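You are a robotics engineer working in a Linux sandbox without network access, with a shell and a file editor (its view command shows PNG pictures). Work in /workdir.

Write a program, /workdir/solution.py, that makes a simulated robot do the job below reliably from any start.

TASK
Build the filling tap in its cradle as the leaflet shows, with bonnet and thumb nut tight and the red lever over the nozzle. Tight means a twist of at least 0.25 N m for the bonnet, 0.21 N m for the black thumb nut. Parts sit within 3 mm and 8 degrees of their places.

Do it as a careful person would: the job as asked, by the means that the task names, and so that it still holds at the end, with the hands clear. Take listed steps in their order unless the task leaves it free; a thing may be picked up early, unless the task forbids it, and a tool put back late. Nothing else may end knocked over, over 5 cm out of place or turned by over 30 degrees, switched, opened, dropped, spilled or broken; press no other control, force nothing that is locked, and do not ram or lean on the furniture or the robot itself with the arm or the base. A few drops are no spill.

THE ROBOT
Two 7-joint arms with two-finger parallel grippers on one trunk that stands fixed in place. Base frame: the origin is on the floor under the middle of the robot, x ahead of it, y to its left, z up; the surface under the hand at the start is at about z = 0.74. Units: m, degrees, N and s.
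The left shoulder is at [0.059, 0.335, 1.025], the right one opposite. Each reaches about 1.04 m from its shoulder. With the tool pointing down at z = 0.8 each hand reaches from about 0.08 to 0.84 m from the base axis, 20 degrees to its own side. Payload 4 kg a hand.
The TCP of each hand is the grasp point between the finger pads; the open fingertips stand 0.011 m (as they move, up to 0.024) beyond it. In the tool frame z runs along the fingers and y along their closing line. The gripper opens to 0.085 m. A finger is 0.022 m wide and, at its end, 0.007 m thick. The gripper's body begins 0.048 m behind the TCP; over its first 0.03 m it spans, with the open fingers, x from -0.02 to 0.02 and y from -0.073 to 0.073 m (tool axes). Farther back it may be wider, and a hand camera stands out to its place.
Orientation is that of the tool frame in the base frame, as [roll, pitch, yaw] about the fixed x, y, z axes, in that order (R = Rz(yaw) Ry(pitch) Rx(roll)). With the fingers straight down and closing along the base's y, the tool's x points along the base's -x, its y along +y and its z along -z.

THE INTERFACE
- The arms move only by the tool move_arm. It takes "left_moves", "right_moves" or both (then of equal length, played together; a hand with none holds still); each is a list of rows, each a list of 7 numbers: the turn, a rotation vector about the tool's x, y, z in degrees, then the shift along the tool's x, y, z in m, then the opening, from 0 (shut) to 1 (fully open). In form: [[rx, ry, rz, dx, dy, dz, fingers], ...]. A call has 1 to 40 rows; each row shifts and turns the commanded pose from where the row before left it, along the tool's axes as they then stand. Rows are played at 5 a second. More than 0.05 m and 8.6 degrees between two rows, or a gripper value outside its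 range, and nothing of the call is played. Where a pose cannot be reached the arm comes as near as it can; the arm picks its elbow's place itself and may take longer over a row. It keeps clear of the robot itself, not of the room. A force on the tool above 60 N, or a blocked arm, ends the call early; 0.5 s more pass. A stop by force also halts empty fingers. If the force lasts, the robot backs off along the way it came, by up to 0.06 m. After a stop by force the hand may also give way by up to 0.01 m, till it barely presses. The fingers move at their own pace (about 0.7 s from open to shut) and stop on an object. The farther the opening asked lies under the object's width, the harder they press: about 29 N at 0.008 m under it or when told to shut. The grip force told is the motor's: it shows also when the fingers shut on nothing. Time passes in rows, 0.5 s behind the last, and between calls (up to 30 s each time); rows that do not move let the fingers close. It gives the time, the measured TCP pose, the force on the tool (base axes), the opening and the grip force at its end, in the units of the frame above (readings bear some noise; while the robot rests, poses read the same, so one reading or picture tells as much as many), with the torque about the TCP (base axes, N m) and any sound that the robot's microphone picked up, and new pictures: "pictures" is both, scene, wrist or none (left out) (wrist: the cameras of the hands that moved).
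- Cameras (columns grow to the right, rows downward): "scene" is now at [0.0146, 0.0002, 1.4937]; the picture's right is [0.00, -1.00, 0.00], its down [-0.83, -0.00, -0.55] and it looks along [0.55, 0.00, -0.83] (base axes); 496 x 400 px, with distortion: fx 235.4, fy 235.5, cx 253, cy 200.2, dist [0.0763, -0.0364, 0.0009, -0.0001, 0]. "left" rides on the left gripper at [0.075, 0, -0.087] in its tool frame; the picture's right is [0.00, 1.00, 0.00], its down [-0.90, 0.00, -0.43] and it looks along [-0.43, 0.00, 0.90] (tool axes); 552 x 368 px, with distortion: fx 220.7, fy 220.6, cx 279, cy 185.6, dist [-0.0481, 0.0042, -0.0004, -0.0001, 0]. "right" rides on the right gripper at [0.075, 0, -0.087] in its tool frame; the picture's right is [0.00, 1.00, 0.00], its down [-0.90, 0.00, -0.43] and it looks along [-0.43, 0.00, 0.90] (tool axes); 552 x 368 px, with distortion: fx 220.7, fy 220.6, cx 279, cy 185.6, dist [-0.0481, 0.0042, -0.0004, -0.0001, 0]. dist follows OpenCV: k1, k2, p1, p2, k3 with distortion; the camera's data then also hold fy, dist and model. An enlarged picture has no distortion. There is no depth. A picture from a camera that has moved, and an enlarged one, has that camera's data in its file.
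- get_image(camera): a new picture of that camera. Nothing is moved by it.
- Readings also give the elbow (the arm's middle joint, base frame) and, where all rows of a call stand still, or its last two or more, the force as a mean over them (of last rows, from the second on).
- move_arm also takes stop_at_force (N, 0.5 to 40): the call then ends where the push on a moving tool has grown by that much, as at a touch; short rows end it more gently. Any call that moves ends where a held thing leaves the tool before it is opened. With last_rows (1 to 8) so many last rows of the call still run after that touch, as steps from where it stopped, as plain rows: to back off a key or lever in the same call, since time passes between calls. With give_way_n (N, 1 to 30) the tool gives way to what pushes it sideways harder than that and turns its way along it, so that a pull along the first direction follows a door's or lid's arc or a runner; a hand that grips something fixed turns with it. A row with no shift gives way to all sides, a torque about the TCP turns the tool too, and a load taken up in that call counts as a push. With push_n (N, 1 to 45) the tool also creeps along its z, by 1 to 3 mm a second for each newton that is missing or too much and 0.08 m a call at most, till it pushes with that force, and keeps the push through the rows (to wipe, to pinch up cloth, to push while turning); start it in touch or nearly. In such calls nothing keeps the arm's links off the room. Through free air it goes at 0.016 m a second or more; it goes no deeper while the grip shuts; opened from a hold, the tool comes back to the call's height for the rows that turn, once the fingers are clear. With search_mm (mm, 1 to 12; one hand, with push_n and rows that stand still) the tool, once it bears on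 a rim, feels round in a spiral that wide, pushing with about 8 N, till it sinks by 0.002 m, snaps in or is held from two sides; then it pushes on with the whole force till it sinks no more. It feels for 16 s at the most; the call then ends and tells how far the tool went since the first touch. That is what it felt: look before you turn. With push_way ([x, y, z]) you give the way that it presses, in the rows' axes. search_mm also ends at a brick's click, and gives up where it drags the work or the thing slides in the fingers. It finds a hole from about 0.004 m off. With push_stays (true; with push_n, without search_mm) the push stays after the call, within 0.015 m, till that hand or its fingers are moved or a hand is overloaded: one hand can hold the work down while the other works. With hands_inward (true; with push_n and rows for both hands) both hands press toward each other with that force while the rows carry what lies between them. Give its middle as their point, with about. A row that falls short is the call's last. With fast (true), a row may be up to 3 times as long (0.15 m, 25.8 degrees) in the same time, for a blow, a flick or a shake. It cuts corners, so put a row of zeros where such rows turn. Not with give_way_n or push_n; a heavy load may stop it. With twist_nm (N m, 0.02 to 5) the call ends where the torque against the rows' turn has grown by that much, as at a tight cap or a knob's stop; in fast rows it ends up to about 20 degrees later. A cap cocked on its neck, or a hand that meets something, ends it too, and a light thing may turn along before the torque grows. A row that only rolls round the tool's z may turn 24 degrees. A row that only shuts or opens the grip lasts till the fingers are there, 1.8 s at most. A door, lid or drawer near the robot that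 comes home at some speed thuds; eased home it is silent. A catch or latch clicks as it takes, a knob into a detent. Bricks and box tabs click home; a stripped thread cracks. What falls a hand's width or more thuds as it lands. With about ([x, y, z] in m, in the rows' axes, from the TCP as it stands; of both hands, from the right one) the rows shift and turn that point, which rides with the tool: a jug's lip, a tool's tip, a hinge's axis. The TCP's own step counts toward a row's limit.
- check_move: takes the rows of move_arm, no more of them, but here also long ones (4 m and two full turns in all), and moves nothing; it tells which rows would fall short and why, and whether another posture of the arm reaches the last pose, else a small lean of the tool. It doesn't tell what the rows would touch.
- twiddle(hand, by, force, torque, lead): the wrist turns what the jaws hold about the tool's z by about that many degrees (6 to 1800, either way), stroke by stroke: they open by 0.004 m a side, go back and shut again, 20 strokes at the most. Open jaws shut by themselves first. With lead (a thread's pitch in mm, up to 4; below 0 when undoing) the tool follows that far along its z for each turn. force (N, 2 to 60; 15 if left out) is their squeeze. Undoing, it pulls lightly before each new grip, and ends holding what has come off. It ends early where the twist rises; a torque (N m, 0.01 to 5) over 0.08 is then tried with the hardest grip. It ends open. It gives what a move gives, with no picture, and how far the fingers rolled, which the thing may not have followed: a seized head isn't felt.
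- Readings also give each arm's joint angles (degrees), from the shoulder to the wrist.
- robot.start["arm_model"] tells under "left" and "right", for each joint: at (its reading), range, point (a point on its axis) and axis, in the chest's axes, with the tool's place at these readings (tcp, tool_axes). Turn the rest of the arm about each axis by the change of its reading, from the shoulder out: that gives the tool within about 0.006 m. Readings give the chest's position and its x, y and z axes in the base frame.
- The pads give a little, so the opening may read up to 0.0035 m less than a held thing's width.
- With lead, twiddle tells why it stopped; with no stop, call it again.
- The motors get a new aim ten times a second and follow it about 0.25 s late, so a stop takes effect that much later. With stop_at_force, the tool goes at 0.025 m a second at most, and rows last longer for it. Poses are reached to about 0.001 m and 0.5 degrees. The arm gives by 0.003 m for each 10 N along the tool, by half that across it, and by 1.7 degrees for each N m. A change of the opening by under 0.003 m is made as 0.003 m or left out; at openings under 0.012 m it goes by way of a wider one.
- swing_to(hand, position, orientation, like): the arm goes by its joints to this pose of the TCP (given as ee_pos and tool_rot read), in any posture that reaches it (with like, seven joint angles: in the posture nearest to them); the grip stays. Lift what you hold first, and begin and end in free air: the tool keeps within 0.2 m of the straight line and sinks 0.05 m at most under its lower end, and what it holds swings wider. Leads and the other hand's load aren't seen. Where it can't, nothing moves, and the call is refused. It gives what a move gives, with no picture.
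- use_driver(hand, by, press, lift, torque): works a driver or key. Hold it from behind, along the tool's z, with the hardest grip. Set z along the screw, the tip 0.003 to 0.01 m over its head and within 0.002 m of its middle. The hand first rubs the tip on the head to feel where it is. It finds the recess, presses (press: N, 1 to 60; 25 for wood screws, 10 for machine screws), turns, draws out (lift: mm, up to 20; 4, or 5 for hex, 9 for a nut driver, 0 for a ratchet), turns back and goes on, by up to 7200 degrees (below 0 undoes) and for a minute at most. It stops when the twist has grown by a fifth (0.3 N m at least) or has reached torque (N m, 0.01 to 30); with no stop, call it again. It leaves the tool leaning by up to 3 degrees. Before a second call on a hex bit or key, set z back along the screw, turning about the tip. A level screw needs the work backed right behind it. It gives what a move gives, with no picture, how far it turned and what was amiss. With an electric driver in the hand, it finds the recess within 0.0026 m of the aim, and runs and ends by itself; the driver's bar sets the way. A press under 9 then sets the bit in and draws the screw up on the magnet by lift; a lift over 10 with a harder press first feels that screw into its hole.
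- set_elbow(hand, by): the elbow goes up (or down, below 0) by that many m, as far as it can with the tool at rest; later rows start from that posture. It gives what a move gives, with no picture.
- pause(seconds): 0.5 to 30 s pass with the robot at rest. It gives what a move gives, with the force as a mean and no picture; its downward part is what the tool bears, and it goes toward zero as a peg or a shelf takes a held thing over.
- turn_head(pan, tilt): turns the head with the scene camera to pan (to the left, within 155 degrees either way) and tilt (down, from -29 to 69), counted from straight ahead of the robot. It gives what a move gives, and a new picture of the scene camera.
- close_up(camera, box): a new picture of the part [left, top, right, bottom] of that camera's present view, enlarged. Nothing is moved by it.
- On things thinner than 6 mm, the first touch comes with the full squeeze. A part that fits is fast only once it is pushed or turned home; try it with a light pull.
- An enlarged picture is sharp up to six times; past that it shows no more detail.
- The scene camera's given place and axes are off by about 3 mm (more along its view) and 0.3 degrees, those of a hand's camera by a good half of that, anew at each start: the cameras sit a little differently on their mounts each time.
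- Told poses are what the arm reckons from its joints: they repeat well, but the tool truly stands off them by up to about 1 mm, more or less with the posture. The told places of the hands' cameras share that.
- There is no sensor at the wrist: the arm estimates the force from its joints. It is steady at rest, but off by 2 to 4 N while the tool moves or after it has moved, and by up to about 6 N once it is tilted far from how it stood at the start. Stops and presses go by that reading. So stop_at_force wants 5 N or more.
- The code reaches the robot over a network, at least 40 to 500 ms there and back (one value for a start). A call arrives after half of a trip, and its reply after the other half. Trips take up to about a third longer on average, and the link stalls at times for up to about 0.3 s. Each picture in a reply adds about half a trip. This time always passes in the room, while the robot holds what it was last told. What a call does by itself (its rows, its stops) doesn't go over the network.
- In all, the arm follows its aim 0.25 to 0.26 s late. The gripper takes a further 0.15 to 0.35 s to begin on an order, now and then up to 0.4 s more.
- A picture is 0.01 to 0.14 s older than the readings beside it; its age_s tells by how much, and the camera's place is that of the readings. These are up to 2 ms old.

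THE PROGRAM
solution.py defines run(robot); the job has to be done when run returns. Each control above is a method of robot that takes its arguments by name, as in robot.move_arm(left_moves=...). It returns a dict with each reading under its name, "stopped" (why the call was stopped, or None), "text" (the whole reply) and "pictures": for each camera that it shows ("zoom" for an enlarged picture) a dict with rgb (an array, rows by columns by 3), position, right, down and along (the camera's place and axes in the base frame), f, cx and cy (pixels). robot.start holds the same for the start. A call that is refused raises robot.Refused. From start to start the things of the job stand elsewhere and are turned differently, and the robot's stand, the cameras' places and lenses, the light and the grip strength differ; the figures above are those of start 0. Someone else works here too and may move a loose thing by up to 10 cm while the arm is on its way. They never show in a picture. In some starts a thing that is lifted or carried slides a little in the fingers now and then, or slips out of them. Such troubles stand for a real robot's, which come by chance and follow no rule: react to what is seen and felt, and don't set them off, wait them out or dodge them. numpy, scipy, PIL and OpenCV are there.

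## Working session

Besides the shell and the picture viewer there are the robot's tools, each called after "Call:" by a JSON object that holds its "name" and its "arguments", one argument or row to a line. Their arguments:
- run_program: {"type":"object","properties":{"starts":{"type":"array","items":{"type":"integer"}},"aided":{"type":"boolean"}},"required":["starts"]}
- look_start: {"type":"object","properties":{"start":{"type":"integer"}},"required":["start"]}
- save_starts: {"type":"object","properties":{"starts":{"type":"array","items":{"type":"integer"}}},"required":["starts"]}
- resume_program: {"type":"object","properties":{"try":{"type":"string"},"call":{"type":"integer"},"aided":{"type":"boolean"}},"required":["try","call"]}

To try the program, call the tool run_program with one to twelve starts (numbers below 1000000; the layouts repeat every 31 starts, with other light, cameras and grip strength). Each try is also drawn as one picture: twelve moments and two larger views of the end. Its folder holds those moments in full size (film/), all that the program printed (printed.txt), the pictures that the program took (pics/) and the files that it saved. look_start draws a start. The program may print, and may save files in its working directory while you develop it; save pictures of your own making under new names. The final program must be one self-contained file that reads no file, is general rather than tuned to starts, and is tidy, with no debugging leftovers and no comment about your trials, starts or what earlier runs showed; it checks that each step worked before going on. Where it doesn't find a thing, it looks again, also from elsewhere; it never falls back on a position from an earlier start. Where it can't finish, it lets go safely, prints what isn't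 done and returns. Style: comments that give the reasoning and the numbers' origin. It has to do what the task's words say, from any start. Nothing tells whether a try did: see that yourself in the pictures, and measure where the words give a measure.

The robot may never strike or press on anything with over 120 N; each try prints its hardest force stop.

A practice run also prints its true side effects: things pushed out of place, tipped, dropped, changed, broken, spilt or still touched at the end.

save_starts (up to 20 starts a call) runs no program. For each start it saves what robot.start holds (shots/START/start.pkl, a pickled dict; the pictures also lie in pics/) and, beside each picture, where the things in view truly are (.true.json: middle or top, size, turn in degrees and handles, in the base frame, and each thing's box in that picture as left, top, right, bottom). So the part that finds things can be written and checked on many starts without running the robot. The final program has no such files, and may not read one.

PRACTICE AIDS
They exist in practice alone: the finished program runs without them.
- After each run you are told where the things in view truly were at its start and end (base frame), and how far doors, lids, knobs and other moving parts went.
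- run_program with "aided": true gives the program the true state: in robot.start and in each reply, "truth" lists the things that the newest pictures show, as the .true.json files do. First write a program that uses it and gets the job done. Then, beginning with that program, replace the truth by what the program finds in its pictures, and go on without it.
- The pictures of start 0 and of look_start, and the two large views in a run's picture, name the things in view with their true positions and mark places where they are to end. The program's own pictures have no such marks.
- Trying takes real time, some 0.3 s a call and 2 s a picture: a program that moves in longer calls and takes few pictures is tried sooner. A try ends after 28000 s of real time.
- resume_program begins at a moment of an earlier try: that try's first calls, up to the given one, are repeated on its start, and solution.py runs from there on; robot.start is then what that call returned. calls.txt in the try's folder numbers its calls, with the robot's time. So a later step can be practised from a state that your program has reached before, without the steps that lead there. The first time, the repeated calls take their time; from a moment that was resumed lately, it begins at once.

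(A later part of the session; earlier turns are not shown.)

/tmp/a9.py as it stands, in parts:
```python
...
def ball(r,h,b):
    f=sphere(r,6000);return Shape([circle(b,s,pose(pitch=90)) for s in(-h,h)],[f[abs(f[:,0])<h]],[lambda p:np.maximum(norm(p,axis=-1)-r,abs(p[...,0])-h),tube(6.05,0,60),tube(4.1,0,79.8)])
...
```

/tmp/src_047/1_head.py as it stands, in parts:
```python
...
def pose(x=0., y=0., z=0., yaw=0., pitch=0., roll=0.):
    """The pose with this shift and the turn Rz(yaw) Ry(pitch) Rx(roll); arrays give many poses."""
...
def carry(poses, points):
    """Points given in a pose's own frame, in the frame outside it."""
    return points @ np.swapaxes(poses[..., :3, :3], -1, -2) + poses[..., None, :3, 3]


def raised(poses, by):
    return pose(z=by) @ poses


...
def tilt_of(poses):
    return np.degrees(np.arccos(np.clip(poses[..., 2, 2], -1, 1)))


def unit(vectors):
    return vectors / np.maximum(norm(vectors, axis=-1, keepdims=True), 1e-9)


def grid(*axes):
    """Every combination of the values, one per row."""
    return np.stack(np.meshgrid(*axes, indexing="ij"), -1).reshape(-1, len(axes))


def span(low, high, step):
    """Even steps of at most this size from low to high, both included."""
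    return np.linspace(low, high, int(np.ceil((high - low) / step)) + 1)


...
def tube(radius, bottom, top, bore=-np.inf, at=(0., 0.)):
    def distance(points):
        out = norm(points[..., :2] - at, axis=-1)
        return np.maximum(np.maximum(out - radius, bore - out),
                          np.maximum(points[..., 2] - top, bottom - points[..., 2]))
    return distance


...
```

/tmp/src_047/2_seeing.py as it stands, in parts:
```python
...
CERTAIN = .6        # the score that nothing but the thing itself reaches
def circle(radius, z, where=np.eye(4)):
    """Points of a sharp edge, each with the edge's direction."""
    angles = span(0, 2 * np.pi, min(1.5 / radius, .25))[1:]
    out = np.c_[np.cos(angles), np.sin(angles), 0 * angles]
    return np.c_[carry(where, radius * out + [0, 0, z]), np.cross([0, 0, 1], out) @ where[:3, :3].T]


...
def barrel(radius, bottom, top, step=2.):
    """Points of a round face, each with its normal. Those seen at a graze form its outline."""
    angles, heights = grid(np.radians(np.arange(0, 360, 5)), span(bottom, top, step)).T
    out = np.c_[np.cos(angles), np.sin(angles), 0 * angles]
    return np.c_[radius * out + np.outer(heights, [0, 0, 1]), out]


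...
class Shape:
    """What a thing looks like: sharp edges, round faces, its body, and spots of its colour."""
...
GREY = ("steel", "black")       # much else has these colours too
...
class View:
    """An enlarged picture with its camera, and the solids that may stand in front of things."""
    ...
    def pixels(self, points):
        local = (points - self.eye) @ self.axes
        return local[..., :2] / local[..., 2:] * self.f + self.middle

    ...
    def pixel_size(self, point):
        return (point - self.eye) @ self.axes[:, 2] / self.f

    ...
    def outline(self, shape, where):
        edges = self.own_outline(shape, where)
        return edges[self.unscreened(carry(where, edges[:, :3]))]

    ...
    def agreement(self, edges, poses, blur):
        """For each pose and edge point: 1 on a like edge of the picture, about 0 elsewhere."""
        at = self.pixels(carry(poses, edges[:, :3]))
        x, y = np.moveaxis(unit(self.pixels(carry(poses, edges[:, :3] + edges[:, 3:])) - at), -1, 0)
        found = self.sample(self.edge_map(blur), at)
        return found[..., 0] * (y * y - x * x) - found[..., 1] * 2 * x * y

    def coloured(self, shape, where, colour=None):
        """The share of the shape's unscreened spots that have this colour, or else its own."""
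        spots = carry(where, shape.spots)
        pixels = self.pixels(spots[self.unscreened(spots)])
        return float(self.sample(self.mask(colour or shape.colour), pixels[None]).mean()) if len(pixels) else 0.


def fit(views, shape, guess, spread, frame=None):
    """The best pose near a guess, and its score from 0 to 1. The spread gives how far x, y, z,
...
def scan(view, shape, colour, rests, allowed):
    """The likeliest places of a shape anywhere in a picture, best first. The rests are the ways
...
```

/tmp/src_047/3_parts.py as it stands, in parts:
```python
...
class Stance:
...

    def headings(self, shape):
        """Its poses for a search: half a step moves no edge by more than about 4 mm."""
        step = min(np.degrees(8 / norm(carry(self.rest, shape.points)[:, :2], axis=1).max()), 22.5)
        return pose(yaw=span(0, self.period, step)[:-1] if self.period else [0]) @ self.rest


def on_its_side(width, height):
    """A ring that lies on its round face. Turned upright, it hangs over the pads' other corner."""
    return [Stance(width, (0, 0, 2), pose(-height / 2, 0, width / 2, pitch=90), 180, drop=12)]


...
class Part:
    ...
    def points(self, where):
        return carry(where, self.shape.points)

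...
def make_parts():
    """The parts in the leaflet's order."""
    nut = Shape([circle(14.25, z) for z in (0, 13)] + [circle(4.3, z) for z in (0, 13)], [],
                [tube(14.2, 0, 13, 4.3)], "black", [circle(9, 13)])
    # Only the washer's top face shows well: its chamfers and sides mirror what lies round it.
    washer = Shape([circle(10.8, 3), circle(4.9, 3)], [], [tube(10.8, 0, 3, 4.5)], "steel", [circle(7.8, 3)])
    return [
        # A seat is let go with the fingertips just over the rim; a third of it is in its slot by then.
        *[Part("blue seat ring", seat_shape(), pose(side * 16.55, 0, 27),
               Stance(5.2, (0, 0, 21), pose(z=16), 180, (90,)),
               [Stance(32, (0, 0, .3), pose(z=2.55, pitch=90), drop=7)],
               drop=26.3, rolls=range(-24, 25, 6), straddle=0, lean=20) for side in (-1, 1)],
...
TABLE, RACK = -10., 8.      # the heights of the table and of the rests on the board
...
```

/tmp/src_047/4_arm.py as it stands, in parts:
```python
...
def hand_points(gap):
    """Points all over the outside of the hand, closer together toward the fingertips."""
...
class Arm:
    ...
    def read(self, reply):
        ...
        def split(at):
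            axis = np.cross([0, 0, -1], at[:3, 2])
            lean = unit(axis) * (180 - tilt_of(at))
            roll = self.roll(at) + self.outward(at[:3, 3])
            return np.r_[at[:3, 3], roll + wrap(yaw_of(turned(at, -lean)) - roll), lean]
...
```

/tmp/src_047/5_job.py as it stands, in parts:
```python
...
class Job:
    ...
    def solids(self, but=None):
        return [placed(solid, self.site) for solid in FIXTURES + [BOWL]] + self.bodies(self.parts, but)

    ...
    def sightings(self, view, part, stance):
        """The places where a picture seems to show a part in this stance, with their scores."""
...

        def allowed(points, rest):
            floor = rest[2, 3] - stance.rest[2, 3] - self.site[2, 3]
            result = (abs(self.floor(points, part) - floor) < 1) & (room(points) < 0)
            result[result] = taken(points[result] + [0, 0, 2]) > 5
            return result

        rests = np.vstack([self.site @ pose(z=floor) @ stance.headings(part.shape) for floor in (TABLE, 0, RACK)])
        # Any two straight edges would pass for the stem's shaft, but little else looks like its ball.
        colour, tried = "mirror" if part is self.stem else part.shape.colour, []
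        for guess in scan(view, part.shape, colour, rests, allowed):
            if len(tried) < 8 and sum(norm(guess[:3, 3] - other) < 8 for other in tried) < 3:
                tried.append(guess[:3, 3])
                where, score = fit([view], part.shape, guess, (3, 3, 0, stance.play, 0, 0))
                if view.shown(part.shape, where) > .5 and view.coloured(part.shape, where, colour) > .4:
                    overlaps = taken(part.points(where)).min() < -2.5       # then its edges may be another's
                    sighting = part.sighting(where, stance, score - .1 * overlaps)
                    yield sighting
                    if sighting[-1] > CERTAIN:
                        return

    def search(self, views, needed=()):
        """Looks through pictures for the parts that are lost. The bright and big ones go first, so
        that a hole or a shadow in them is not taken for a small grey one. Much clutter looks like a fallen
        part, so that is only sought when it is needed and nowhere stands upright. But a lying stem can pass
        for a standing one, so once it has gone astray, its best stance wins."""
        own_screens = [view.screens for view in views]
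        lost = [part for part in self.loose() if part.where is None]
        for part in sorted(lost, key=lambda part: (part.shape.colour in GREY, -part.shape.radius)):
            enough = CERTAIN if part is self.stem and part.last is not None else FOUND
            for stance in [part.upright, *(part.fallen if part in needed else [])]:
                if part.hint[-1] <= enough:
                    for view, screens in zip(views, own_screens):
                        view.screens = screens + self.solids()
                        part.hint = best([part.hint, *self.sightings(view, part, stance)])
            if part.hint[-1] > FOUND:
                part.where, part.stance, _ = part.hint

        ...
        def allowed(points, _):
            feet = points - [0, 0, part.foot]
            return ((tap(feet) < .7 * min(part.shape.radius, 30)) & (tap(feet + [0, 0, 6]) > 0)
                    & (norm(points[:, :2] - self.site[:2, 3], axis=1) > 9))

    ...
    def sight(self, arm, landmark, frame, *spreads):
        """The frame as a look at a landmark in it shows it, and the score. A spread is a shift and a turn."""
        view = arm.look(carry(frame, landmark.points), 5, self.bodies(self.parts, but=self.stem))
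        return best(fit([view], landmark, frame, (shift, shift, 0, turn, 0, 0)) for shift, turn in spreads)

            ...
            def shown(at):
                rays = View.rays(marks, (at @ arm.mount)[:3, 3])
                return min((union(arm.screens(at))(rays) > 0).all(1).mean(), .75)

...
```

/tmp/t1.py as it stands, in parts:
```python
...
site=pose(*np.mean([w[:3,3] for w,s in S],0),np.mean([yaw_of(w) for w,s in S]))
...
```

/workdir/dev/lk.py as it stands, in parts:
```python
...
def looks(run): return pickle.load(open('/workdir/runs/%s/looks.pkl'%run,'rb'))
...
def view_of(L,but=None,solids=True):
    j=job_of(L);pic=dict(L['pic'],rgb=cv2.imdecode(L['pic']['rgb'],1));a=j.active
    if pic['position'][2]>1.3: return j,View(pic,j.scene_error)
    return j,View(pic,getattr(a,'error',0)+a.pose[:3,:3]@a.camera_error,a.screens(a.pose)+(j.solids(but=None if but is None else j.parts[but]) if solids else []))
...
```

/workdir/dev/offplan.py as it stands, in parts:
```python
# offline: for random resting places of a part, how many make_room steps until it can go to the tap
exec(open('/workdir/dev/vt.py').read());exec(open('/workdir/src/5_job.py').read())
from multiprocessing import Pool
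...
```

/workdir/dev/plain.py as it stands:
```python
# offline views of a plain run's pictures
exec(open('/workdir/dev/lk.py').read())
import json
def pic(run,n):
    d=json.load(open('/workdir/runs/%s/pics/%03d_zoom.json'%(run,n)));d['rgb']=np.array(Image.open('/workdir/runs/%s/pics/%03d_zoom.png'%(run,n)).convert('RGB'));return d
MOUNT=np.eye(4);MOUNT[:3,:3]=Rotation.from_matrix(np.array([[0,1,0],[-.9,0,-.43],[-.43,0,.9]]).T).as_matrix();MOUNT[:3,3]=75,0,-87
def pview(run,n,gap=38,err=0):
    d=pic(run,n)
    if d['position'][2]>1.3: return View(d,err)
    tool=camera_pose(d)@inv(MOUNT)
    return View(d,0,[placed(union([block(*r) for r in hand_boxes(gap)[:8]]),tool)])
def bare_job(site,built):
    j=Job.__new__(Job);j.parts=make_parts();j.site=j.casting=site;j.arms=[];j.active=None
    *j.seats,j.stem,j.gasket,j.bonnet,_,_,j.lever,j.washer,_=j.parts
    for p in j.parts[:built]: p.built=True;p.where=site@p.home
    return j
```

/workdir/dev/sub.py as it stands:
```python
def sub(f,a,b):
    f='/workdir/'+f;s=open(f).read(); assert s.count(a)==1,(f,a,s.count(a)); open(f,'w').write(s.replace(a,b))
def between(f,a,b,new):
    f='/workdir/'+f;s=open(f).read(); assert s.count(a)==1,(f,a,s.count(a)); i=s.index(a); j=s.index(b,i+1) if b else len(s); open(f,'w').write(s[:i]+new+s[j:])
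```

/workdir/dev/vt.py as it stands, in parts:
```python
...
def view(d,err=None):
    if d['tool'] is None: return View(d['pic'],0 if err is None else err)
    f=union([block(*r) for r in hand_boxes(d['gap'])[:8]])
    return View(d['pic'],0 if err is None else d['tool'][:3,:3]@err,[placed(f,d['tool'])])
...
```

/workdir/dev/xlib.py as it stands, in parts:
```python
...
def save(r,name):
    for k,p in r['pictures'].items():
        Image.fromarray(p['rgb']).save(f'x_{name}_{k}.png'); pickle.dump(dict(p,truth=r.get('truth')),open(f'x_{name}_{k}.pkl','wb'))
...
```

View /tmp/m.png

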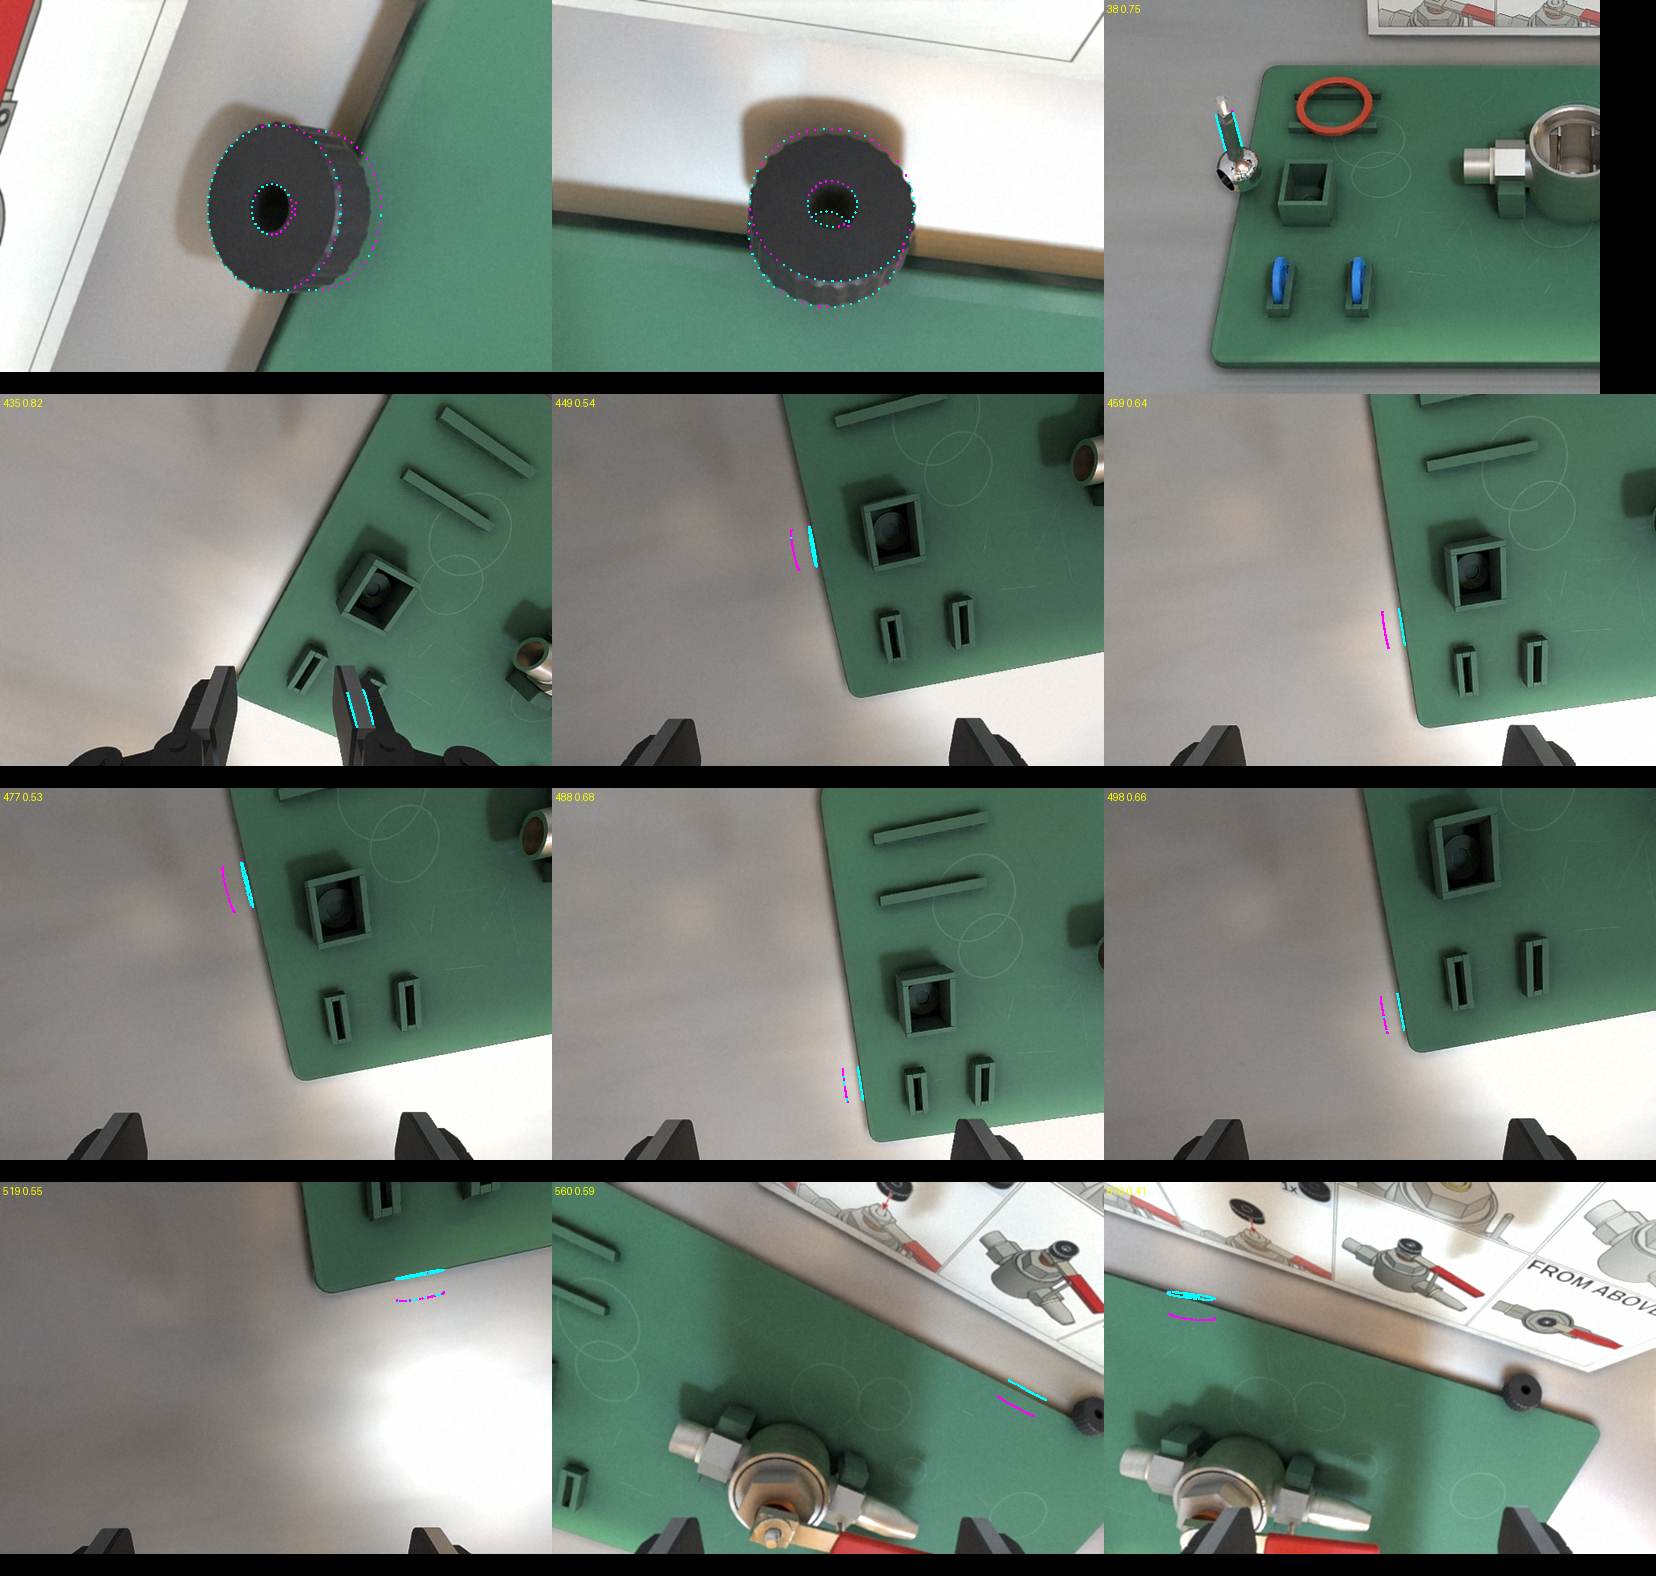

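```bash
cd /workdir && cat dev/sub.py; grep -l "nut.*FALLEN" runs/*/dev_log.txt; grep -h "found.*nut \[[^;]*FALLEN" runs/*/dev_log.txt | cut -c1-160 | head -20; grep -c "" runs/047_start2*/printed.txt; tail -n 20 runs/047_start21/printed.txt runs/047_start23/printed.txt runs/047_start26/printed.txt
```

```text
def sub(f,a,b):
    f='/workdir/'+f;s=open(f).read(); assert s.count(a)==1,(f,a,s.count(a)); open(f,'w').write(s.replace(a,b))
def between(f,a,b,new):
    f='/workdir/'+f;s=open(f).read(); assert s.count(a)==1,(f,a,s.count(a)); i=s.index(a); j=s.index(b,i+1) if b else len(s); open(f,'w').write(s[:i]+new+s[j:])
runs/031_start34/dev_log.txt
runs/035_start43/dev_log.txt
runs/041_start65/dev_log.txt
  30   73.7   140     found 22s ring [-154  -93   16    0]; ring [-209  -92   16    0]; stem [-251  -66   20   57]; gasket [-189   76    8    0]; bonnet [ 92 10
 404  974.2  1472      found 4s nut [563 -84   5 131] FALLEN;
 426 1018.2  1523      found 4s nut [563 -84   5 130] FALLEN;
 450 1079.4  1578      found 1s nut [100 121  15  90] FALLEN;
  30   78.5   206     found 23s ring [-156  -94   16    0]; ring [-211  -94   16    0]; stem [-254  -66   22  157]; gasket [-191   75    8    0]; bonnet [ 93 10
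runs/047_start21/printed.txt:4
runs/047_start22/printed.txt:1
runs/047_start23/printed.txt:4
runs/047_start24/printed.txt:3
runs/047_start25/printed.txt:1
runs/047_start26/printed.txt:4
runs/047_start27/printed.txt:15
runs/047_start28/printed.txt:3
runs/047_start29/printed.txt:3
==> runs/047_start21/printed.txt <==
The bonnet: the fingers met something on their way down.
The bonnet: it turns on and on without getting tight.
The red lever: it slipped out of the fingers.
The tap is built.

==> runs/047_start23/printed.txt <==
The blue seat ring: it slipped out of the fingers.
The bonnet: it slipped out of the fingers.
The bonnet: it is stiff before it is down.
The tap is built.

==> runs/047_start26/printed.txt <==
The yellow packing: it is not where it was seen before.
The yellow packing: it is not where it was seen before.
The yellow packing: it is not where it was seen before.
The tap is built.
```

```bash
cd /workdir && python3 - <<'E'
exec(open('dev/sub.py').read())
sub('src/2_seeing.py','''    def coloured(self, shape, where, colour=None):''','''    def even_score(self, shape, where):
        """The score with every 2 mm of the picture counted once. A ring that is seen edge-on piles most
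        of its points onto one line, where any straight edge bears them out."""
        edges = self.outline(shape, where)
        cells = self.pixels(carry(where, edges[:, :3])) * self.pixel_size(where[:3, 3]) // 2
        _, cell, crowd = np.unique(cells @ [1, 1j], return_inverse=True, return_counts=True)
        return np.average(self.agreement(edges, where[None], 1.)[0], weights=1 / crowd[cell])

    def coloured(self, shape, where, colour=None):''')
between('src/3_parts.py','''    def headings(self, shape):''','''

def on_its_side''','''    def radius(self, shape):
        return norm(carry(self.rest, shape.points)[:, :2], axis=1).max()

    def headings(self, shape):
        """Its poses for a search: half a step moves no edge by more than about 4 mm."""
        step = min(np.degrees(8 / self.radius(shape)), 22.5)
        return pose(yaw=span(0, self.period, step)[:-1] if self.period else [0]) @ self.rest

    def overhangs(self, shape):
        """The same for a round part that leans on one of the board's four edges, with its rim on the table.
        The edge lies between its middle and its upper rim, or it would tip back or slide off."""
        tilts = np.degrees(np.arcsin(-TABLE / (self.radius(shape) * np.array([1.15, 1.7])))) if self.period < 180 else []
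        side, tilt = grid(np.arange(0, 360, 90), tilts).T
        rests = (pose(yaw=side, pitch=tilt)[:, None] @ self.headings(shape)).reshape(-1, 4, 4)
        return raised(rests, TABLE - carry(rests, shape.points)[..., 2].min(1))
''')
E
cat > /tmp/t2.py <<'E'
exec(open('/workdir/dev/plain.py').read())
for p in make_parts():
    for st in p.upright,*p.fallen:
        try: o=st.overhangs(p.shape);print(p.name,o.shape,tilt_of(o@inv(st.rest))[:8].round(),o[:2,2,3])
        except Exception as e: print(p.name,repr(e))
E
python3 /tmp/t2.py; python3 -c "import scipy,numpy;print(scipy.__version__,numpy.__version__)"
```

```text
blue seat ring (0, 4, 4) [] []
blue seat ring (8, 4, 4) [33. 22. 33. 22. 33. 22. 33. 22.] [ 0.45 -2.01]
blue seat ring (0, 4, 4) [] []
blue seat ring (8, 4, 4) [33. 22. 33. 22. 33. 22. 33. 22.] [ 0.45 -2.01]
ball stem (0, 4, 4) [] []
ball stem (0, 4, 4) [] []
ball stem (0, 4, 4) [] []
red gasket (8, 4, 4) [17. 11. 17. 11. 17. 11. 17. 11.] [-1.3  -4.12]
bonnet (32, 4, 4) [17. 17. 17. 17. 11. 11. 11. 11.] [-8.2 -8.2]
yellow packing (8, 4, 4) [62. 37. 62. 37. 62. 37. 62. 37.] [-1.3  -4.12]
yellow packing (0, 4, 4) [] []
brown collar (8, 4, 4) [43. 27. 43. 27. 43. 27. 43. 27.] [-1.3  -4.12]
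brown collar (0, 4, 4) [] []
red lever (0, 4, 4) [] []
washer (8, 4, 4) [54. 33. 54. 33. 54. 33. 54. 33.] [-3.08 -6.63]
black thumb nut (8, 4, 4) [38. 24. 38. 24. 38. 24. 38. 24.] [-1.3  -4.12]
black thumb nut (0, 4, 4) [] []
1.16.1 2.3.5
```

```bash
cd /workdir && python3 - <<'E'
exec(open('dev/sub.py').read())
between('src/3_parts.py','''    def overhangs(self, shape):''','''

def on_its_side''','''    def rests(self, shape):
        """The same in the site's frame, on every floor. A round part may also lean on one of the board's four
        edges with its rim on the table. It stays so when that edge is 1 to 2 of its radii from that rim."""
        floors = pose(z=[TABLE, 0, RACK])
        if self.period < 180:
            side, radii = grid(np.arange(0, 360, 90), (1.15, 1.7)).T
            slope = np.degrees(np.arcsin(-TABLE / radii / self.radius(shape)))
            floors = np.vstack([floors, pose(0, 0, TABLE - TABLE / radii, side, slope)])
        return (floors[:, None] @ self.headings(shape)).reshape(-1, 4, 4)
''')
between('src/5_job.py','''        def allowed(points, rest):
            floor = rest[2, 3]''','''    def search(self, views''','''        def allowed(points, rest):
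            floor = rest @ inv(stance.rest)
            if stance.leans(rest):
                downhill = stance.radius(part.shape) * unit(floor[:3, 2] * [1, 1, 0])
                result = (self.floor(points + downhill, part) == TABLE) & (self.floor(points - downhill, part) > TABLE)
            else:
                result = abs(self.floor(points, part) + self.site[2, 3] - floor[2, 3]) < 1
            result &= room(points) < 0
            result[result] = taken(points[result] + [0, 0, 2]) > 5
            return result

        # Any two straight edges would pass for the stem's shaft, but little else looks like its ball.
        colour, tried = "mirror" if part is self.stem else part.shape.colour, []
        for guess in scan(view, part.shape, colour, self.site @ stance.rests(part.shape), allowed):
            if len(tried) < 8 and sum(norm(guess[:3, 3] - other) < 8 for other in tried) < 3:
                tried.append(guess[:3, 3])
                tilt = 8 * stance.leans(guess)
                where, score = fit([view], part.shape, guess, (3, 3, 0, stance.play, tilt, tilt))
                if view.shown(part.shape, where) > .5 and view.coloured(part.shape, where, colour) > .4:
                    if stance is not part.upright:
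                        score = min(score, view.even_score(part.shape, where))
                    overlaps = taken(part.points(where)).min() < -2.5       # then its edges may be another's
                    sighting = part.sighting(where, stance, score - .1 * overlaps)
                    yield sighting
                    if sighting[-1] > CERTAIN:
                        return

''')
sub('src/3_parts.py','''    def radius(self, shape):''','''    def leans(self, where):
        return tilt_of(where @ inv(self.rest)) > 5

    def radius(self, shape):''')
sub('src/3_parts.py','''    nut = Shape([circle(14.25, z) for z in (0, 13)] + [circle(4.3, z) for z in (0, 13)], [],
                [tube(14.2, 0, 13, 4.3)], "black", [circle(9, 13)])''','''    nut = Shape([circle(14.25, z) for z in (0, 13)] + [circle(4.3, z) for z in (0, 13)], [barrel(14.6, 1, 12)],
                [tube(14.2, 0, 13, 4.3)], "black", [circle(9, 13), circle(9, 4)])''')
E
python3 /tmp/t1.py
```

```text
[611.65 -35.74 750.  ] -89.77514040304506 0.5710468871753727
[610.22 -34.55 750.  ] -89.73041451868217 0.45500294512636785
[611.67 -33.29 750.  ] -89.80464389763333 0.5036765582833873
[1.65 0.62 0.  ] 0.5912390352512418
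nut [201.19 133.14  -0.16   0.22  -1.43 -38.74] 0.3671889009865826 38.7651485131279
38 True [(array([-49., 139.,  -1.,  88.]), np.float64(0.38), 0.45), (array([-116.,  140.,   -1.,   91.]), np.float64(0.38), 0.43)]
38 False [(array([-276.,   51.,    5.,   20.]), np.float64(0.54), 0.98), (array([-277.,   53.,    5.,   20.]), np.float64(0.47), 0.97)]
39 True [(array([-35., 140.,  -1.,  93.]), np.float64(0.33), 0.44), (array([-53., 140.,  -1.,  94.]), np.float64(0.32), 0.43), (array([168., 138.,  -1.,  88.]), np.float64(0.26), 0.5)]
39 False [(array([183.,  20.,  15.,  47.]), np.float64(0.27), 0.68), (array([196., 121.,  15.,  75.]), np.float64(0.26), 1.0), (array([180.,  24.,  15.,  34.]), np.float64(0.25), 0.71)]
40 True [(array([ 70., 139.,  -1.,  95.]), np.float64(0.35), 0.46), (array([163., 137.,  -1.,  95.]), np.float64(0.32), 0.5), (array([199., 130.,  -0.,   0.]), np.float64(0.28), 0.83)]
40 False [(array([196., 121.,  15.,  76.]), np.float64(0.27), 1.0), (array([205.,  48.,  15.,  48.]), np.float64(0.27), 0.44), (array([208.,  38.,  15.,  46.]), np.float64(0.27), 0.42)]
435 True [(array([-273., -184.,  -10.,    0.]), np.float64(0.27), 1.0), (array([-143., -107.,    0.,    0.]), np.float64(0.26), 1.0), (array([-167.,  -81.,    0.,    0.]), np.float64(0.25), 0.57)]
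435 False [(array([-287., -179.,    5.,    2.]), np.float64(0.62), 1.0), (array([-161., -107.,   15.,   45.]), np.float64(0.59), 1.0), (array([-287., -174.,    5.,    2.]), np.float64(0.53), 1.0)]
449 True []
449 False [(array([-270.,   20.,    5.,    1.]), np.float64(0.38), 0.76), (array([-271.,  -11.,    5.,   -3.]), np.float64(0.35), 0.5), (array([-270., -109.,    5.,   -1.]), np.float64(0.32), 0.5)]
459 True []
459 False [(array([-271.,   50.,    5.,   -0.]), np.float64(0.27), 0.5), (array([-270.,  -47.,    5.,    0.]), np.float64(0.24), 0.48)]
477 True []
477 False [(array([-271.,   14.,    5.,    3.]), np.float64(0.32), 0.64), (array([-270.,  -88.,    5.,   -1.]), np.float64(0.31), 0.5), (array([-270., -108.,    5.,   -1.]), np.float64(0.3), 0.5)]
488 True []
488 False [(array([-270.,   89.,    5.,   -1.]), np.float64(0.31), 0.5), (array([-270.,  -61.,    5.,    0.]), np.float64(0.3), 0.45), (array([-270.,   -7.,    5.,   -0.]), np.float64(0.28), 0.5)]
498 True []
498 False [(array([-271.,    0.,    5.,   -2.]), np.float64(0.34), 0.5), (array([-270., -125.,    5.,    4.]), np.float64(0.31), 0.49), (array([-270.,  -97.,    5.,   -0.]), np.float64(0.3), 0.5)]
519 True []
519 False [(array([-247., -110.,   15.,  169.]), np.float64(0.32), 0.42), (array([-274., -108.,    5.,    1.]), np.float64(0.19), 0.86), (array([-260., -100.,    5.,  166.]), np.float64(0.18), 0.62)]
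560 True [(array([198., 132.,  -1.,  92.]), np.float64(0.41), 0.86), (array([202., 134.,  -4.,  87.]), np.float64(0.38), 0.81), (array([204., 137., -10.,   0.]), np.float64(0.13), 0.85)]
560 False [(array([-79., 119.,  15.,  92.]), np.float64(0.31), 0.5), (array([-136.,  118.,   15.,   91.]), np.float64(0.3), 0.5), (array([138., 119.,  15.,  89.]), np.float64(0.28), 0.43)]
570 True [(array([199., 133.,  -1.,  92.]), np.float64(0.5), 1.0), (array([200., 134.,  -4.,  91.]), np.float64(0.46), 1.0), (array([202., 137., -10.,   0.]), np.float64(0.23), 1.0)]
570 False [(array([242., 121.,  15.,  91.]), np.float64(0.35), 0.44), (array([241., 121.,  15.,  90.]), np.float64(0.34), 0.43), (array([-45., 121.,  15.,  93.]), np.float64(0.32), 0.43)]
575 True [(array([201., 132.,  -1.,  92.]), np.float64(0.55), 1.0), (array([199., 138.,  -4.,  93.]), np.float64(0.4), 1.0), (array([200., 140., -10.,   0.]), np.float64(0.37), 1.0)]
575 False [(array([309.,  10.,   5.,  22.]), np.float64(0.64), 1.0), (array([288.,  29.,  15.,  21.]), np.float64(0.36), 0.97)]
596 True [(array([202., 135.,  -4.,  86.]), np.float64(0.4), 0.79), (array([199., 133.,  -1.,  86.]), np.float64(0.37), 0.8), (array([194., 142., -10.,   0.]), np.float64(0.07), 0.91)]
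596 False [(array([ 36., 119.,  15.,  92.]), np.float64(0.31), 0.5), (array([-112.,  119.,   15.,   92.]), np.float64(0.3), 0.5), (array([-59., 118.,  15.,  90.]), np.float64(0.28), 0.5)]<sys>:0: UserWarning: Gimbal lock detected. Setting third angle to zero since it is not possible to uniquely determine all angles.
```

View /tmp/m.png

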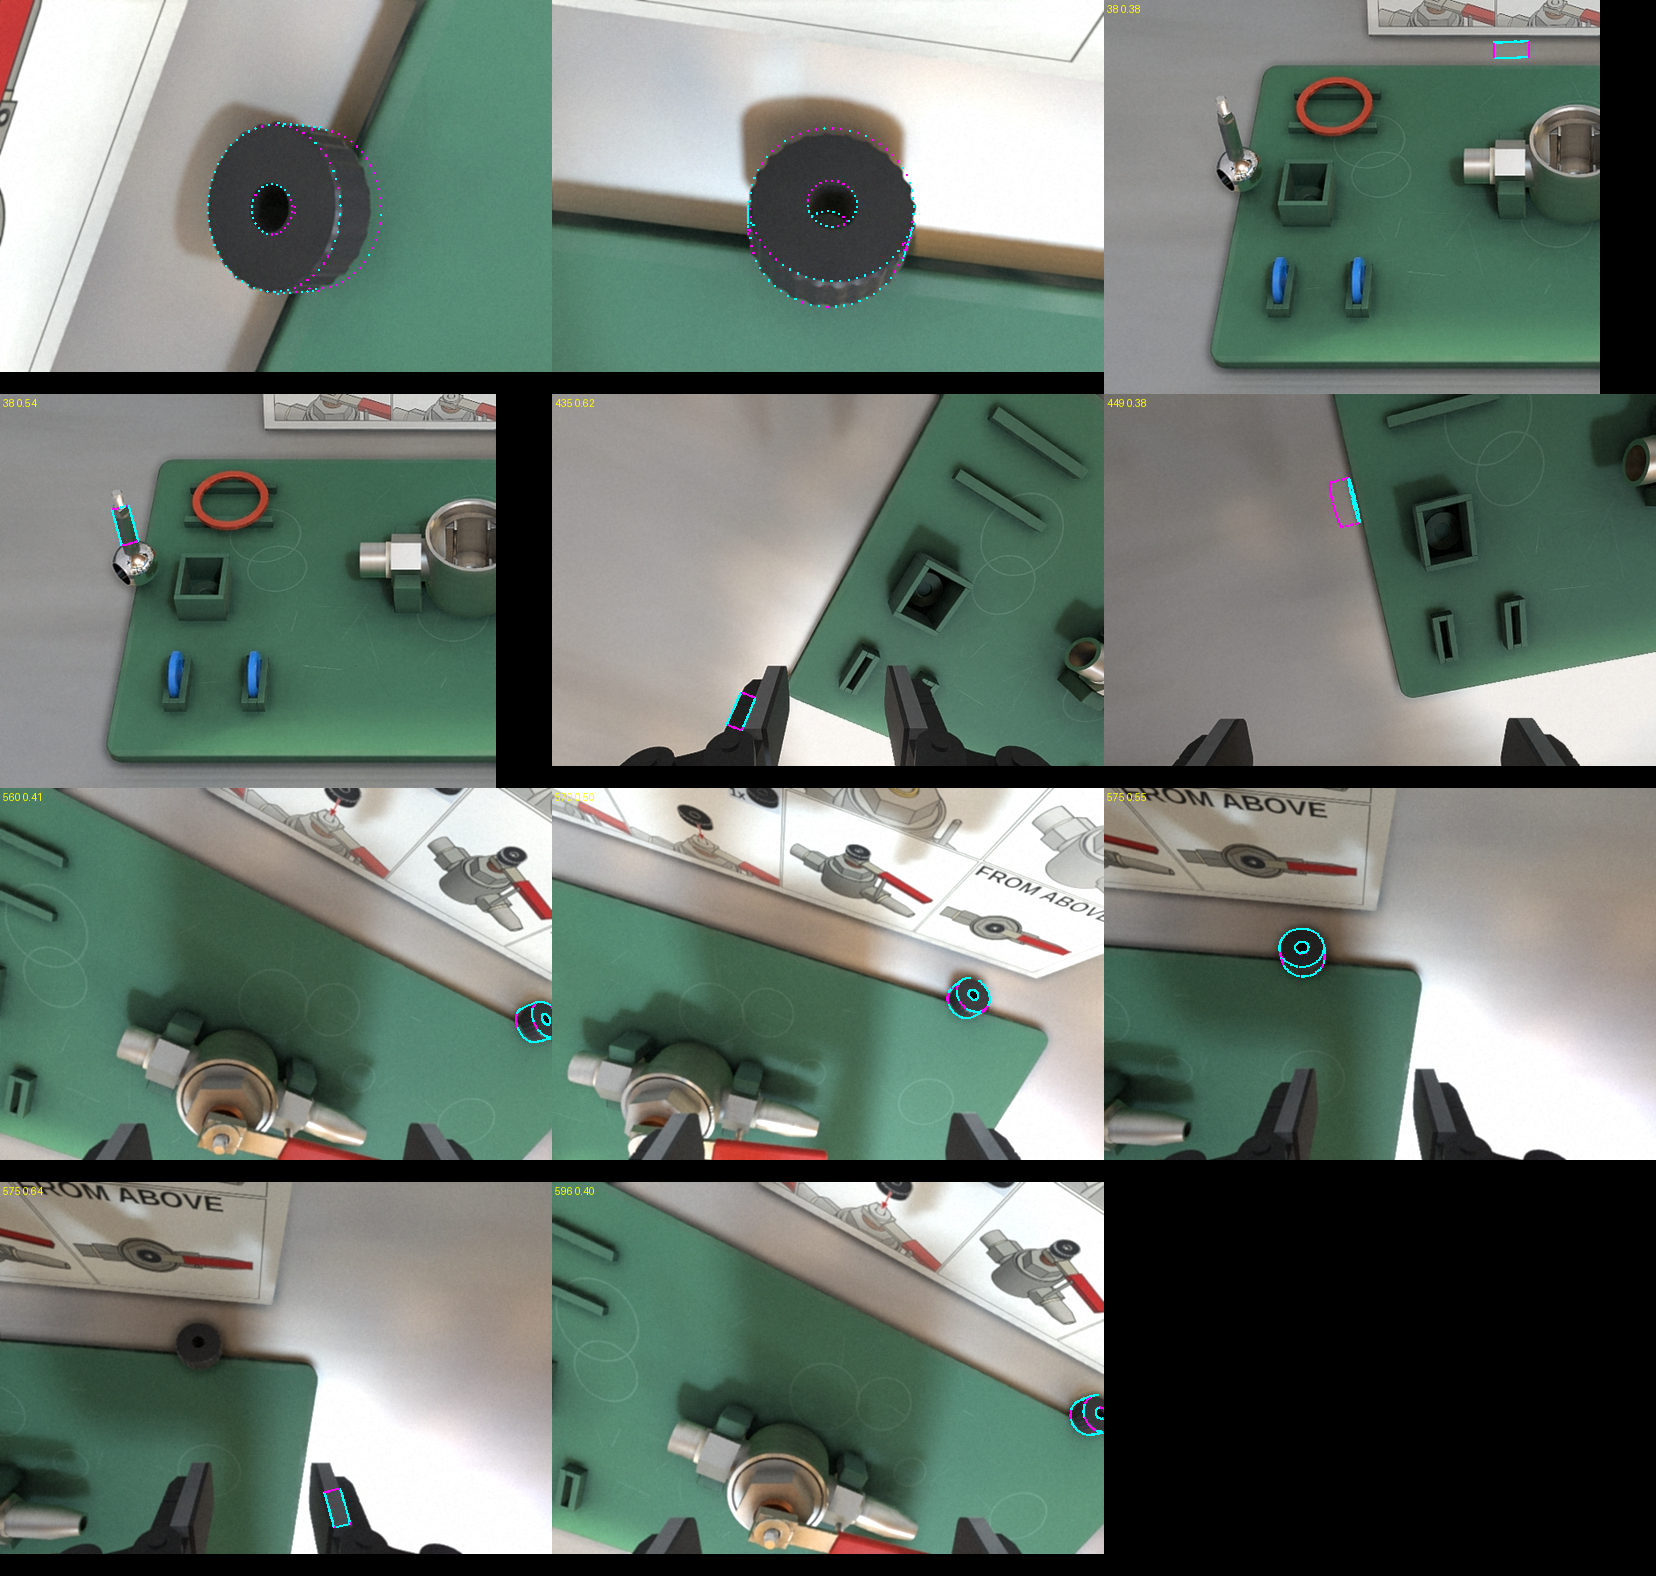

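```bash
cd /workdir && python3 - <<'E'
exec(open('dev/sub.py').read())
between('src/2_seeing.py','''    def even_score(self''','''    def coloured(self''','''    def crosswise(self, shape, where):
        """The score of those edges that run across the outline's main direction. Any straight edge
        bears out most of a ring that is seen edge-on, but not its two ends."""
        edges = self.outline(shape, where)
        ways = self.pixels(carry(where, edges[:, :3] + edges[:, 3:])) - self.pixels(carry(where, edges[:, :3]))
        doubled = (unit(ways) @ [1, 1j]) ** 2
        across = (doubled * doubled.sum().conjugate()).real < 0
        return float(self.agreement(edges, where[None], 1.5)[0] @ across / max(across.sum(), 1))

''')
sub('src/5_job.py','''                    if stance is not part.upright:
                        score = min(score, view.even_score(part.shape, where))
''','''                    if part.shape.colour in GREY:
                        score = min(score, 2 * view.crosswise(part.shape, where))
''')
E
cat > /tmp/t3.py <<'E'
# all sightings of grey parts in saved search pictures, with the truth = where the program had / later had it
exec(open('/workdir/dev/lk.py').read())
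from multiprocessing import Pool
CW=View.crosswise
def one(run):
    out=[];LL=looks(run);n=0
    for i,L in enumerate(LL):
        s=L['state']
        if s['site'] is None or s.get('casting') is None or len(s['parts'])!=10 or len(s['parts'][0])<3: continue
        d=L['pic']
        if L['tag'] not in('survey','inspect') or (L['tag']=='inspect' and (d['f']>600 or i%3)): continue
        if d['position'][2]>1.3 and n>=3 and i%4: continue
        n+=1
        if n>8: break
        # known places: from this state, else the next state that knows
        known=[]
        for k in range(10):
            known.append(next((M['state']['parts'][k] for M in LL[i:] if M['state']['parts'][k][0] is not None),(None,False,0)))
        for k in 2,4,8,9:
            j,v=view_of(L,solids=False);j.gasket=j.parts[3]
            for p,(w,b,f) in zip(j.parts,known):
                if p.where is None and not b: p.where,p.stance=w,[p.upright,*p.fallen][f]
            if d['position'][2]>1.3:
                for a in j.arms:
                    pts=carry(a.pose,1.2*hand_points(a.gap))
                    if (v.pixel_size(pts)>0).all(): cv2.fillConvexPoly(v.rgb,cv2.convexHull(v.pixels(pts).astype(np.int32)),(0,128,0))
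            p=j.parts[k]
            if p.built: continue
            true=p.where;p.where=None;v.screens=v.screens+j.solids()
            for si,st in enumerate([p.upright,*p.fallen]):
                if k==2 and si and true is not None and known[2][2]==0 and n>2: continue
                View.crosswise=lambda *a:9
                t0=time.process_time();f=list(j.sightings(v,p,st));t=time.process_time()-t0
                for w,_,sc in f:
                    out.append(dict(run=run,i=i,k=k,si=si,lean=bool(st.leans(w)),score=sc,cw=CW(v,p.shape,w),dist=99 if true is None else norm(w[:2,3]-true[:2,3]),tsi=known[k][2],w=w,head=d['position'][2]>1.3,t=t,at=(inv(j.site)@w)[:3,3]))
    return out
if __name__=='__main__':
    runs=[f.split('/')[-2] for f in sorted(glob.glob('/workdir/runs/04[0-6]*/looks.pkl')+glob.glob('/workdir/runs/039*/looks.pkl'))]
    with Pool(2) as P: R=sum(P.map(one,runs,1),[])
    pickle.dump(R,open('/tmp/sight.pkl','wb'));print(len(R))
E
python3 /tmp/t1.py 2>/dev/null | cut -c1-220; time timeout 560 python3 /tmp/t3.py
```

```text
< truncated: earlier output is in /tmp/bash_jobs.1000/dbda4cc848b4/stdout >
0.52), 0.45)]
38 False [(array([-276.,   51.,    5.,   20.]), np.float64(-0.0), 0.98), (array([-277.,   53.,    5.,   20.]), np.float64(-0.46), 0.97)]
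39 True [(array([199., 131.,   0.,   0.]), np.float64(0.24), 0.85), (array([202., 139.,  -4.,  88.]), np.float64(0.18), 1.0), (array([202., 141., -10.,   0.]), np.float64(0.14), 0.85)]
39 False [(array([196., 120.,  15.,  78.]), np.float64(0.28), 0.99), (array([183.,  20.,  15.,  47.]), np.float64(0.27), 0.68), (array([196., 121.,  15.,  75.]), np.float64(0.26), 1.0)]
40 True [(array([199., 130.,  -0.,   0.]), np.float64(0.28), 0.83), (array([205.,  49.,   0.,   0.]), np.float64(0.22), 0.41), (array([202., 139.,  -4.,  88.]), np.float64(0.21), 1.0)]
40 False [(array([205.,  48.,  15.,  48.]), np.float64(0.29), 0.44), (array([196., 120.,  15.,  78.]), np.float64(0.28), 0.99), (array([196., 121.,  15.,  76.]), np.float64(0.28), 1.0)]
435 True [(array([-167.,  -81.,    0.,    0.]), np.float64(0.02), 0.57), (array([-273., -184.,  -10.,    0.]), np.float64(-0.13), 1.0), (array([-143., -107.,    0.,    0.]), np.float64(-0.13), 1.0)]
435 False [(array([-189.,  -93.,   15.,   31.]), np.float64(-0.07), 1.0), (array([-161., -107.,   15.,   45.]), np.float64(-0.09), 1.0), (array([-134., -113.,   15.,   50.]), np.float64(-0.29), 0.59)]
449 True []
449 False [(array([-270.,   20.,    5.,    1.]), np.float64(-0.26), 0.76), (array([-270.,   64.,    5.,   11.]), np.float64(-0.32), 1.0), (array([-270., -109.,    5.,   -1.]), np.float64(-0.35), 0.5)]
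459 True []
459 False [(array([-271.,   50.,    5.,   -0.]), np.float64(-0.47), 0.5), (array([-270.,  -47.,    5.,    0.]), np.float64(-0.54), 0.48)]
477 True []
477 False [(array([-270.,   54.,    5.,   10.]), np.float64(-0.28), 0.99), (array([-271.,   14.,    5.,    3.]), np.float64(-0.31), 0.64), (array([-270.,   -3.,    5.,   11.]), np.float64(-0.39), 0.42)]
488 True []
488 False [(array([-270.,   51.,    5.,   11.]), np.float64(-0.33), 0.5), (array([-270.,   -7.,    5.,   -0.]), np.float64(-0.47), 0.5), (array([-270.,   89.,    5.,   -1.]), np.float64(-0.5), 0.5)]
498 True []
498 False [(array([-271.,  -33.,    5.,   10.]), np.float64(-0.33), 0.49), (array([-270.,  -97.,    5.,   -0.]), np.float64(-0.35), 0.5), (array([-271.,  -25.,    5.,   10.]), np.float64(-0.4), 0.5)]
519 True []
519 False [(array([-273., -140.,    5.,   34.]), np.float64(-0.03), 0.71), (array([-260., -100.,    5.,  166.]), np.float64(-0.03), 0.62), (array([-274., -108.,    5.,    1.]), np.float64(-0.17), 0.86)]
560 True [(array([198., 132.,  -1.,  92.]), np.float64(0.41), 0.86), (array([202., 134.,  -4.,  87.]), np.float64(0.38), 0.81), (array([204., 137., -10.,   0.]), np.float64(0.13), 0.85)]
560 False [(array([183., 124.,  15.,  68.]), np.float64(0.24), 0.83), (array([-79., 119.,  15.,  92.]), np.float64(-0.13), 0.5), (array([ 36., 119.,  15.,  89.]), np.float64(-0.24), 0.5)]
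570 True [(array([199., 133.,  -1.,  92.]), np.float64(0.5), 1.0), (array([200., 134.,  -4.,  91.]), np.float64(0.46), 1.0), (array([202., 137., -10.,   0.]), np.float64(0.23), 1.0)]
570 False [(array([191., 126.,  15.,  66.]), np.float64(0.35), 1.0), (array([242., 121.,  15.,  91.]), np.float64(-0.22), 0.44), (array([241., 121.,  15.,  90.]), np.float64(-0.28), 0.43)]
575 True [(array([201., 132.,  -1.,  92.]), np.float64(0.55), 1.0), (array([199., 138.,  -4.,  93.]), np.float64(0.4), 1.0), (array([200., 140., -10.,   0.]), np.float64(0.37), 1.0)]
575 False [(array([291.,  37.,   5.,   2.]), np.float64(0.17), 1.0), (array([200., 138.,   5., 131.]), np.float64(0.12), 1.0), (array([309.,  10.,   5.,  22.]), np.float64(0.09), 1.0)]
596 True [(array([202., 135.,  -4.,  86.]), np.float64(0.4), 0.79), (array([199., 133.,  -1.,  86.]), np.float64(0.37), 0.8), (array([194., 142., -10.,   0.]), np.float64(0.07), 0.91)]
596 False [(array([-59., 118.,  15.,  90.]), np.float64(-0.17), 0.5), (array([ 36., 119.,  15.,  92.]), np.float64(-0.24), 0.5), (array([-112.,  119.,   15.,   92.]), np.float64(-0.3), 0.5)]
Still running in the background as job /tmp/bash_jobs.1000/dbda4cc848b4 (pid 16786).
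```

```bash
sleep 45; cat /tmp/bash_jobs.1000/dbda4cc848b4/rc /tmp/bash_jobs.1000/dbda4cc848b4/stderr; tail -n 2 /tmp/bash_jobs.1000/dbda4cc848b4/stdout | cut -c1-200; ls -la /tmp/sight.pkl
```

```text
124

real	9m20.010s
user	0m0.427s
sys	0m0.044s
596 True [(array([202., 135.,  -4.,  86.]), np.float64(0.4), 0.79), (array([199., 133.,  -1.,  86.]), np.float64(0.37), 0.8), (array([194., 142., -10.,   0.]), np.float64(0.07), 0.91)]
596 False [(array([-59., 118.,  15.,  90.]), np.float64(-0.17), 0.5), (array([ 36., 119.,  15.,  92.]), np.float64(-0.24), 0.5), (array([-112.,  119.,   15.,   92.]), np.float64(-0.3), 0.5)]
ls: cannot access '/tmp/sight.pkl': No such file or directory
```

```bash
cd /workdir && mkdir -p /tmp/sight && python3 - <<'E'
s=open('/tmp/t3.py').read()
s=s.replace("    return out\n","    pickle.dump(out,open('/tmp/sight/%s.pkl'%run,'wb'));return out\n")
s=s.replace("    with Pool(2)","    runs=runs[::2]+runs[1::2]\n    with Pool(2)")
open('/tmp/t3.py','w').write(s)
E
OMP_NUM_THREADS=1 OPENBLAS_NUM_THREADS=1 nohup python3 /tmp/t3.py > /tmp/t3.log 2>&1 &
sleep 1; cd /workdir/runs/047_start26/pics && sed -n 1,3p ../calls.txt && grep -n turn_head ../calls.txt | head; ls | grep scene.png
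```

```text
1 7.5 s swing_to
2 15.5 s swing_to
3 16.9 s turn_head
3:3 16.9 s turn_head
203:203 532.1 s turn_head
213:213 546.9 s turn_head
239:239 601.1 s turn_head
000_scene.png
005_scene.png
242_scene.png
252_scene.png
279_scene.png
```

```bash
cd /workdir && cat > dev/sheet.py <<'E'
import glob,sys
from PIL import Image,ImageDraw
run,a,b=sys.argv[1],int(sys.argv[2]),int(sys.argv[3]);cols=int(sys.argv[4]) if len(sys.argv)>4 else 6
fs=[f for f in sorted(glob.glob('/workdir/runs/%s/pics/*_zoom.png'%run)) if a<=int(f.split('/')[-1].split('_')[0])<=b]
w=1656//cols;h=w*368//552
m=Image.new('RGB',(w*cols,h*((len(fs)+cols-1)//cols)))
for k,f in enumerate(fs):
    i=Image.open(f);i.thumbnail((w,h));m.paste(i,(w*(k%cols),h*(k//cols)));ImageDraw.Draw(m).text((w*(k%cols)+3,h*(k//cols)+3),f.split('/')[-1][:3],fill=(255,255,0))
m.save('/tmp/m.png');print(m.size)
E
python3 dev/sheet.py 047_start26 232 300
```

```text
(1656, 736)
```

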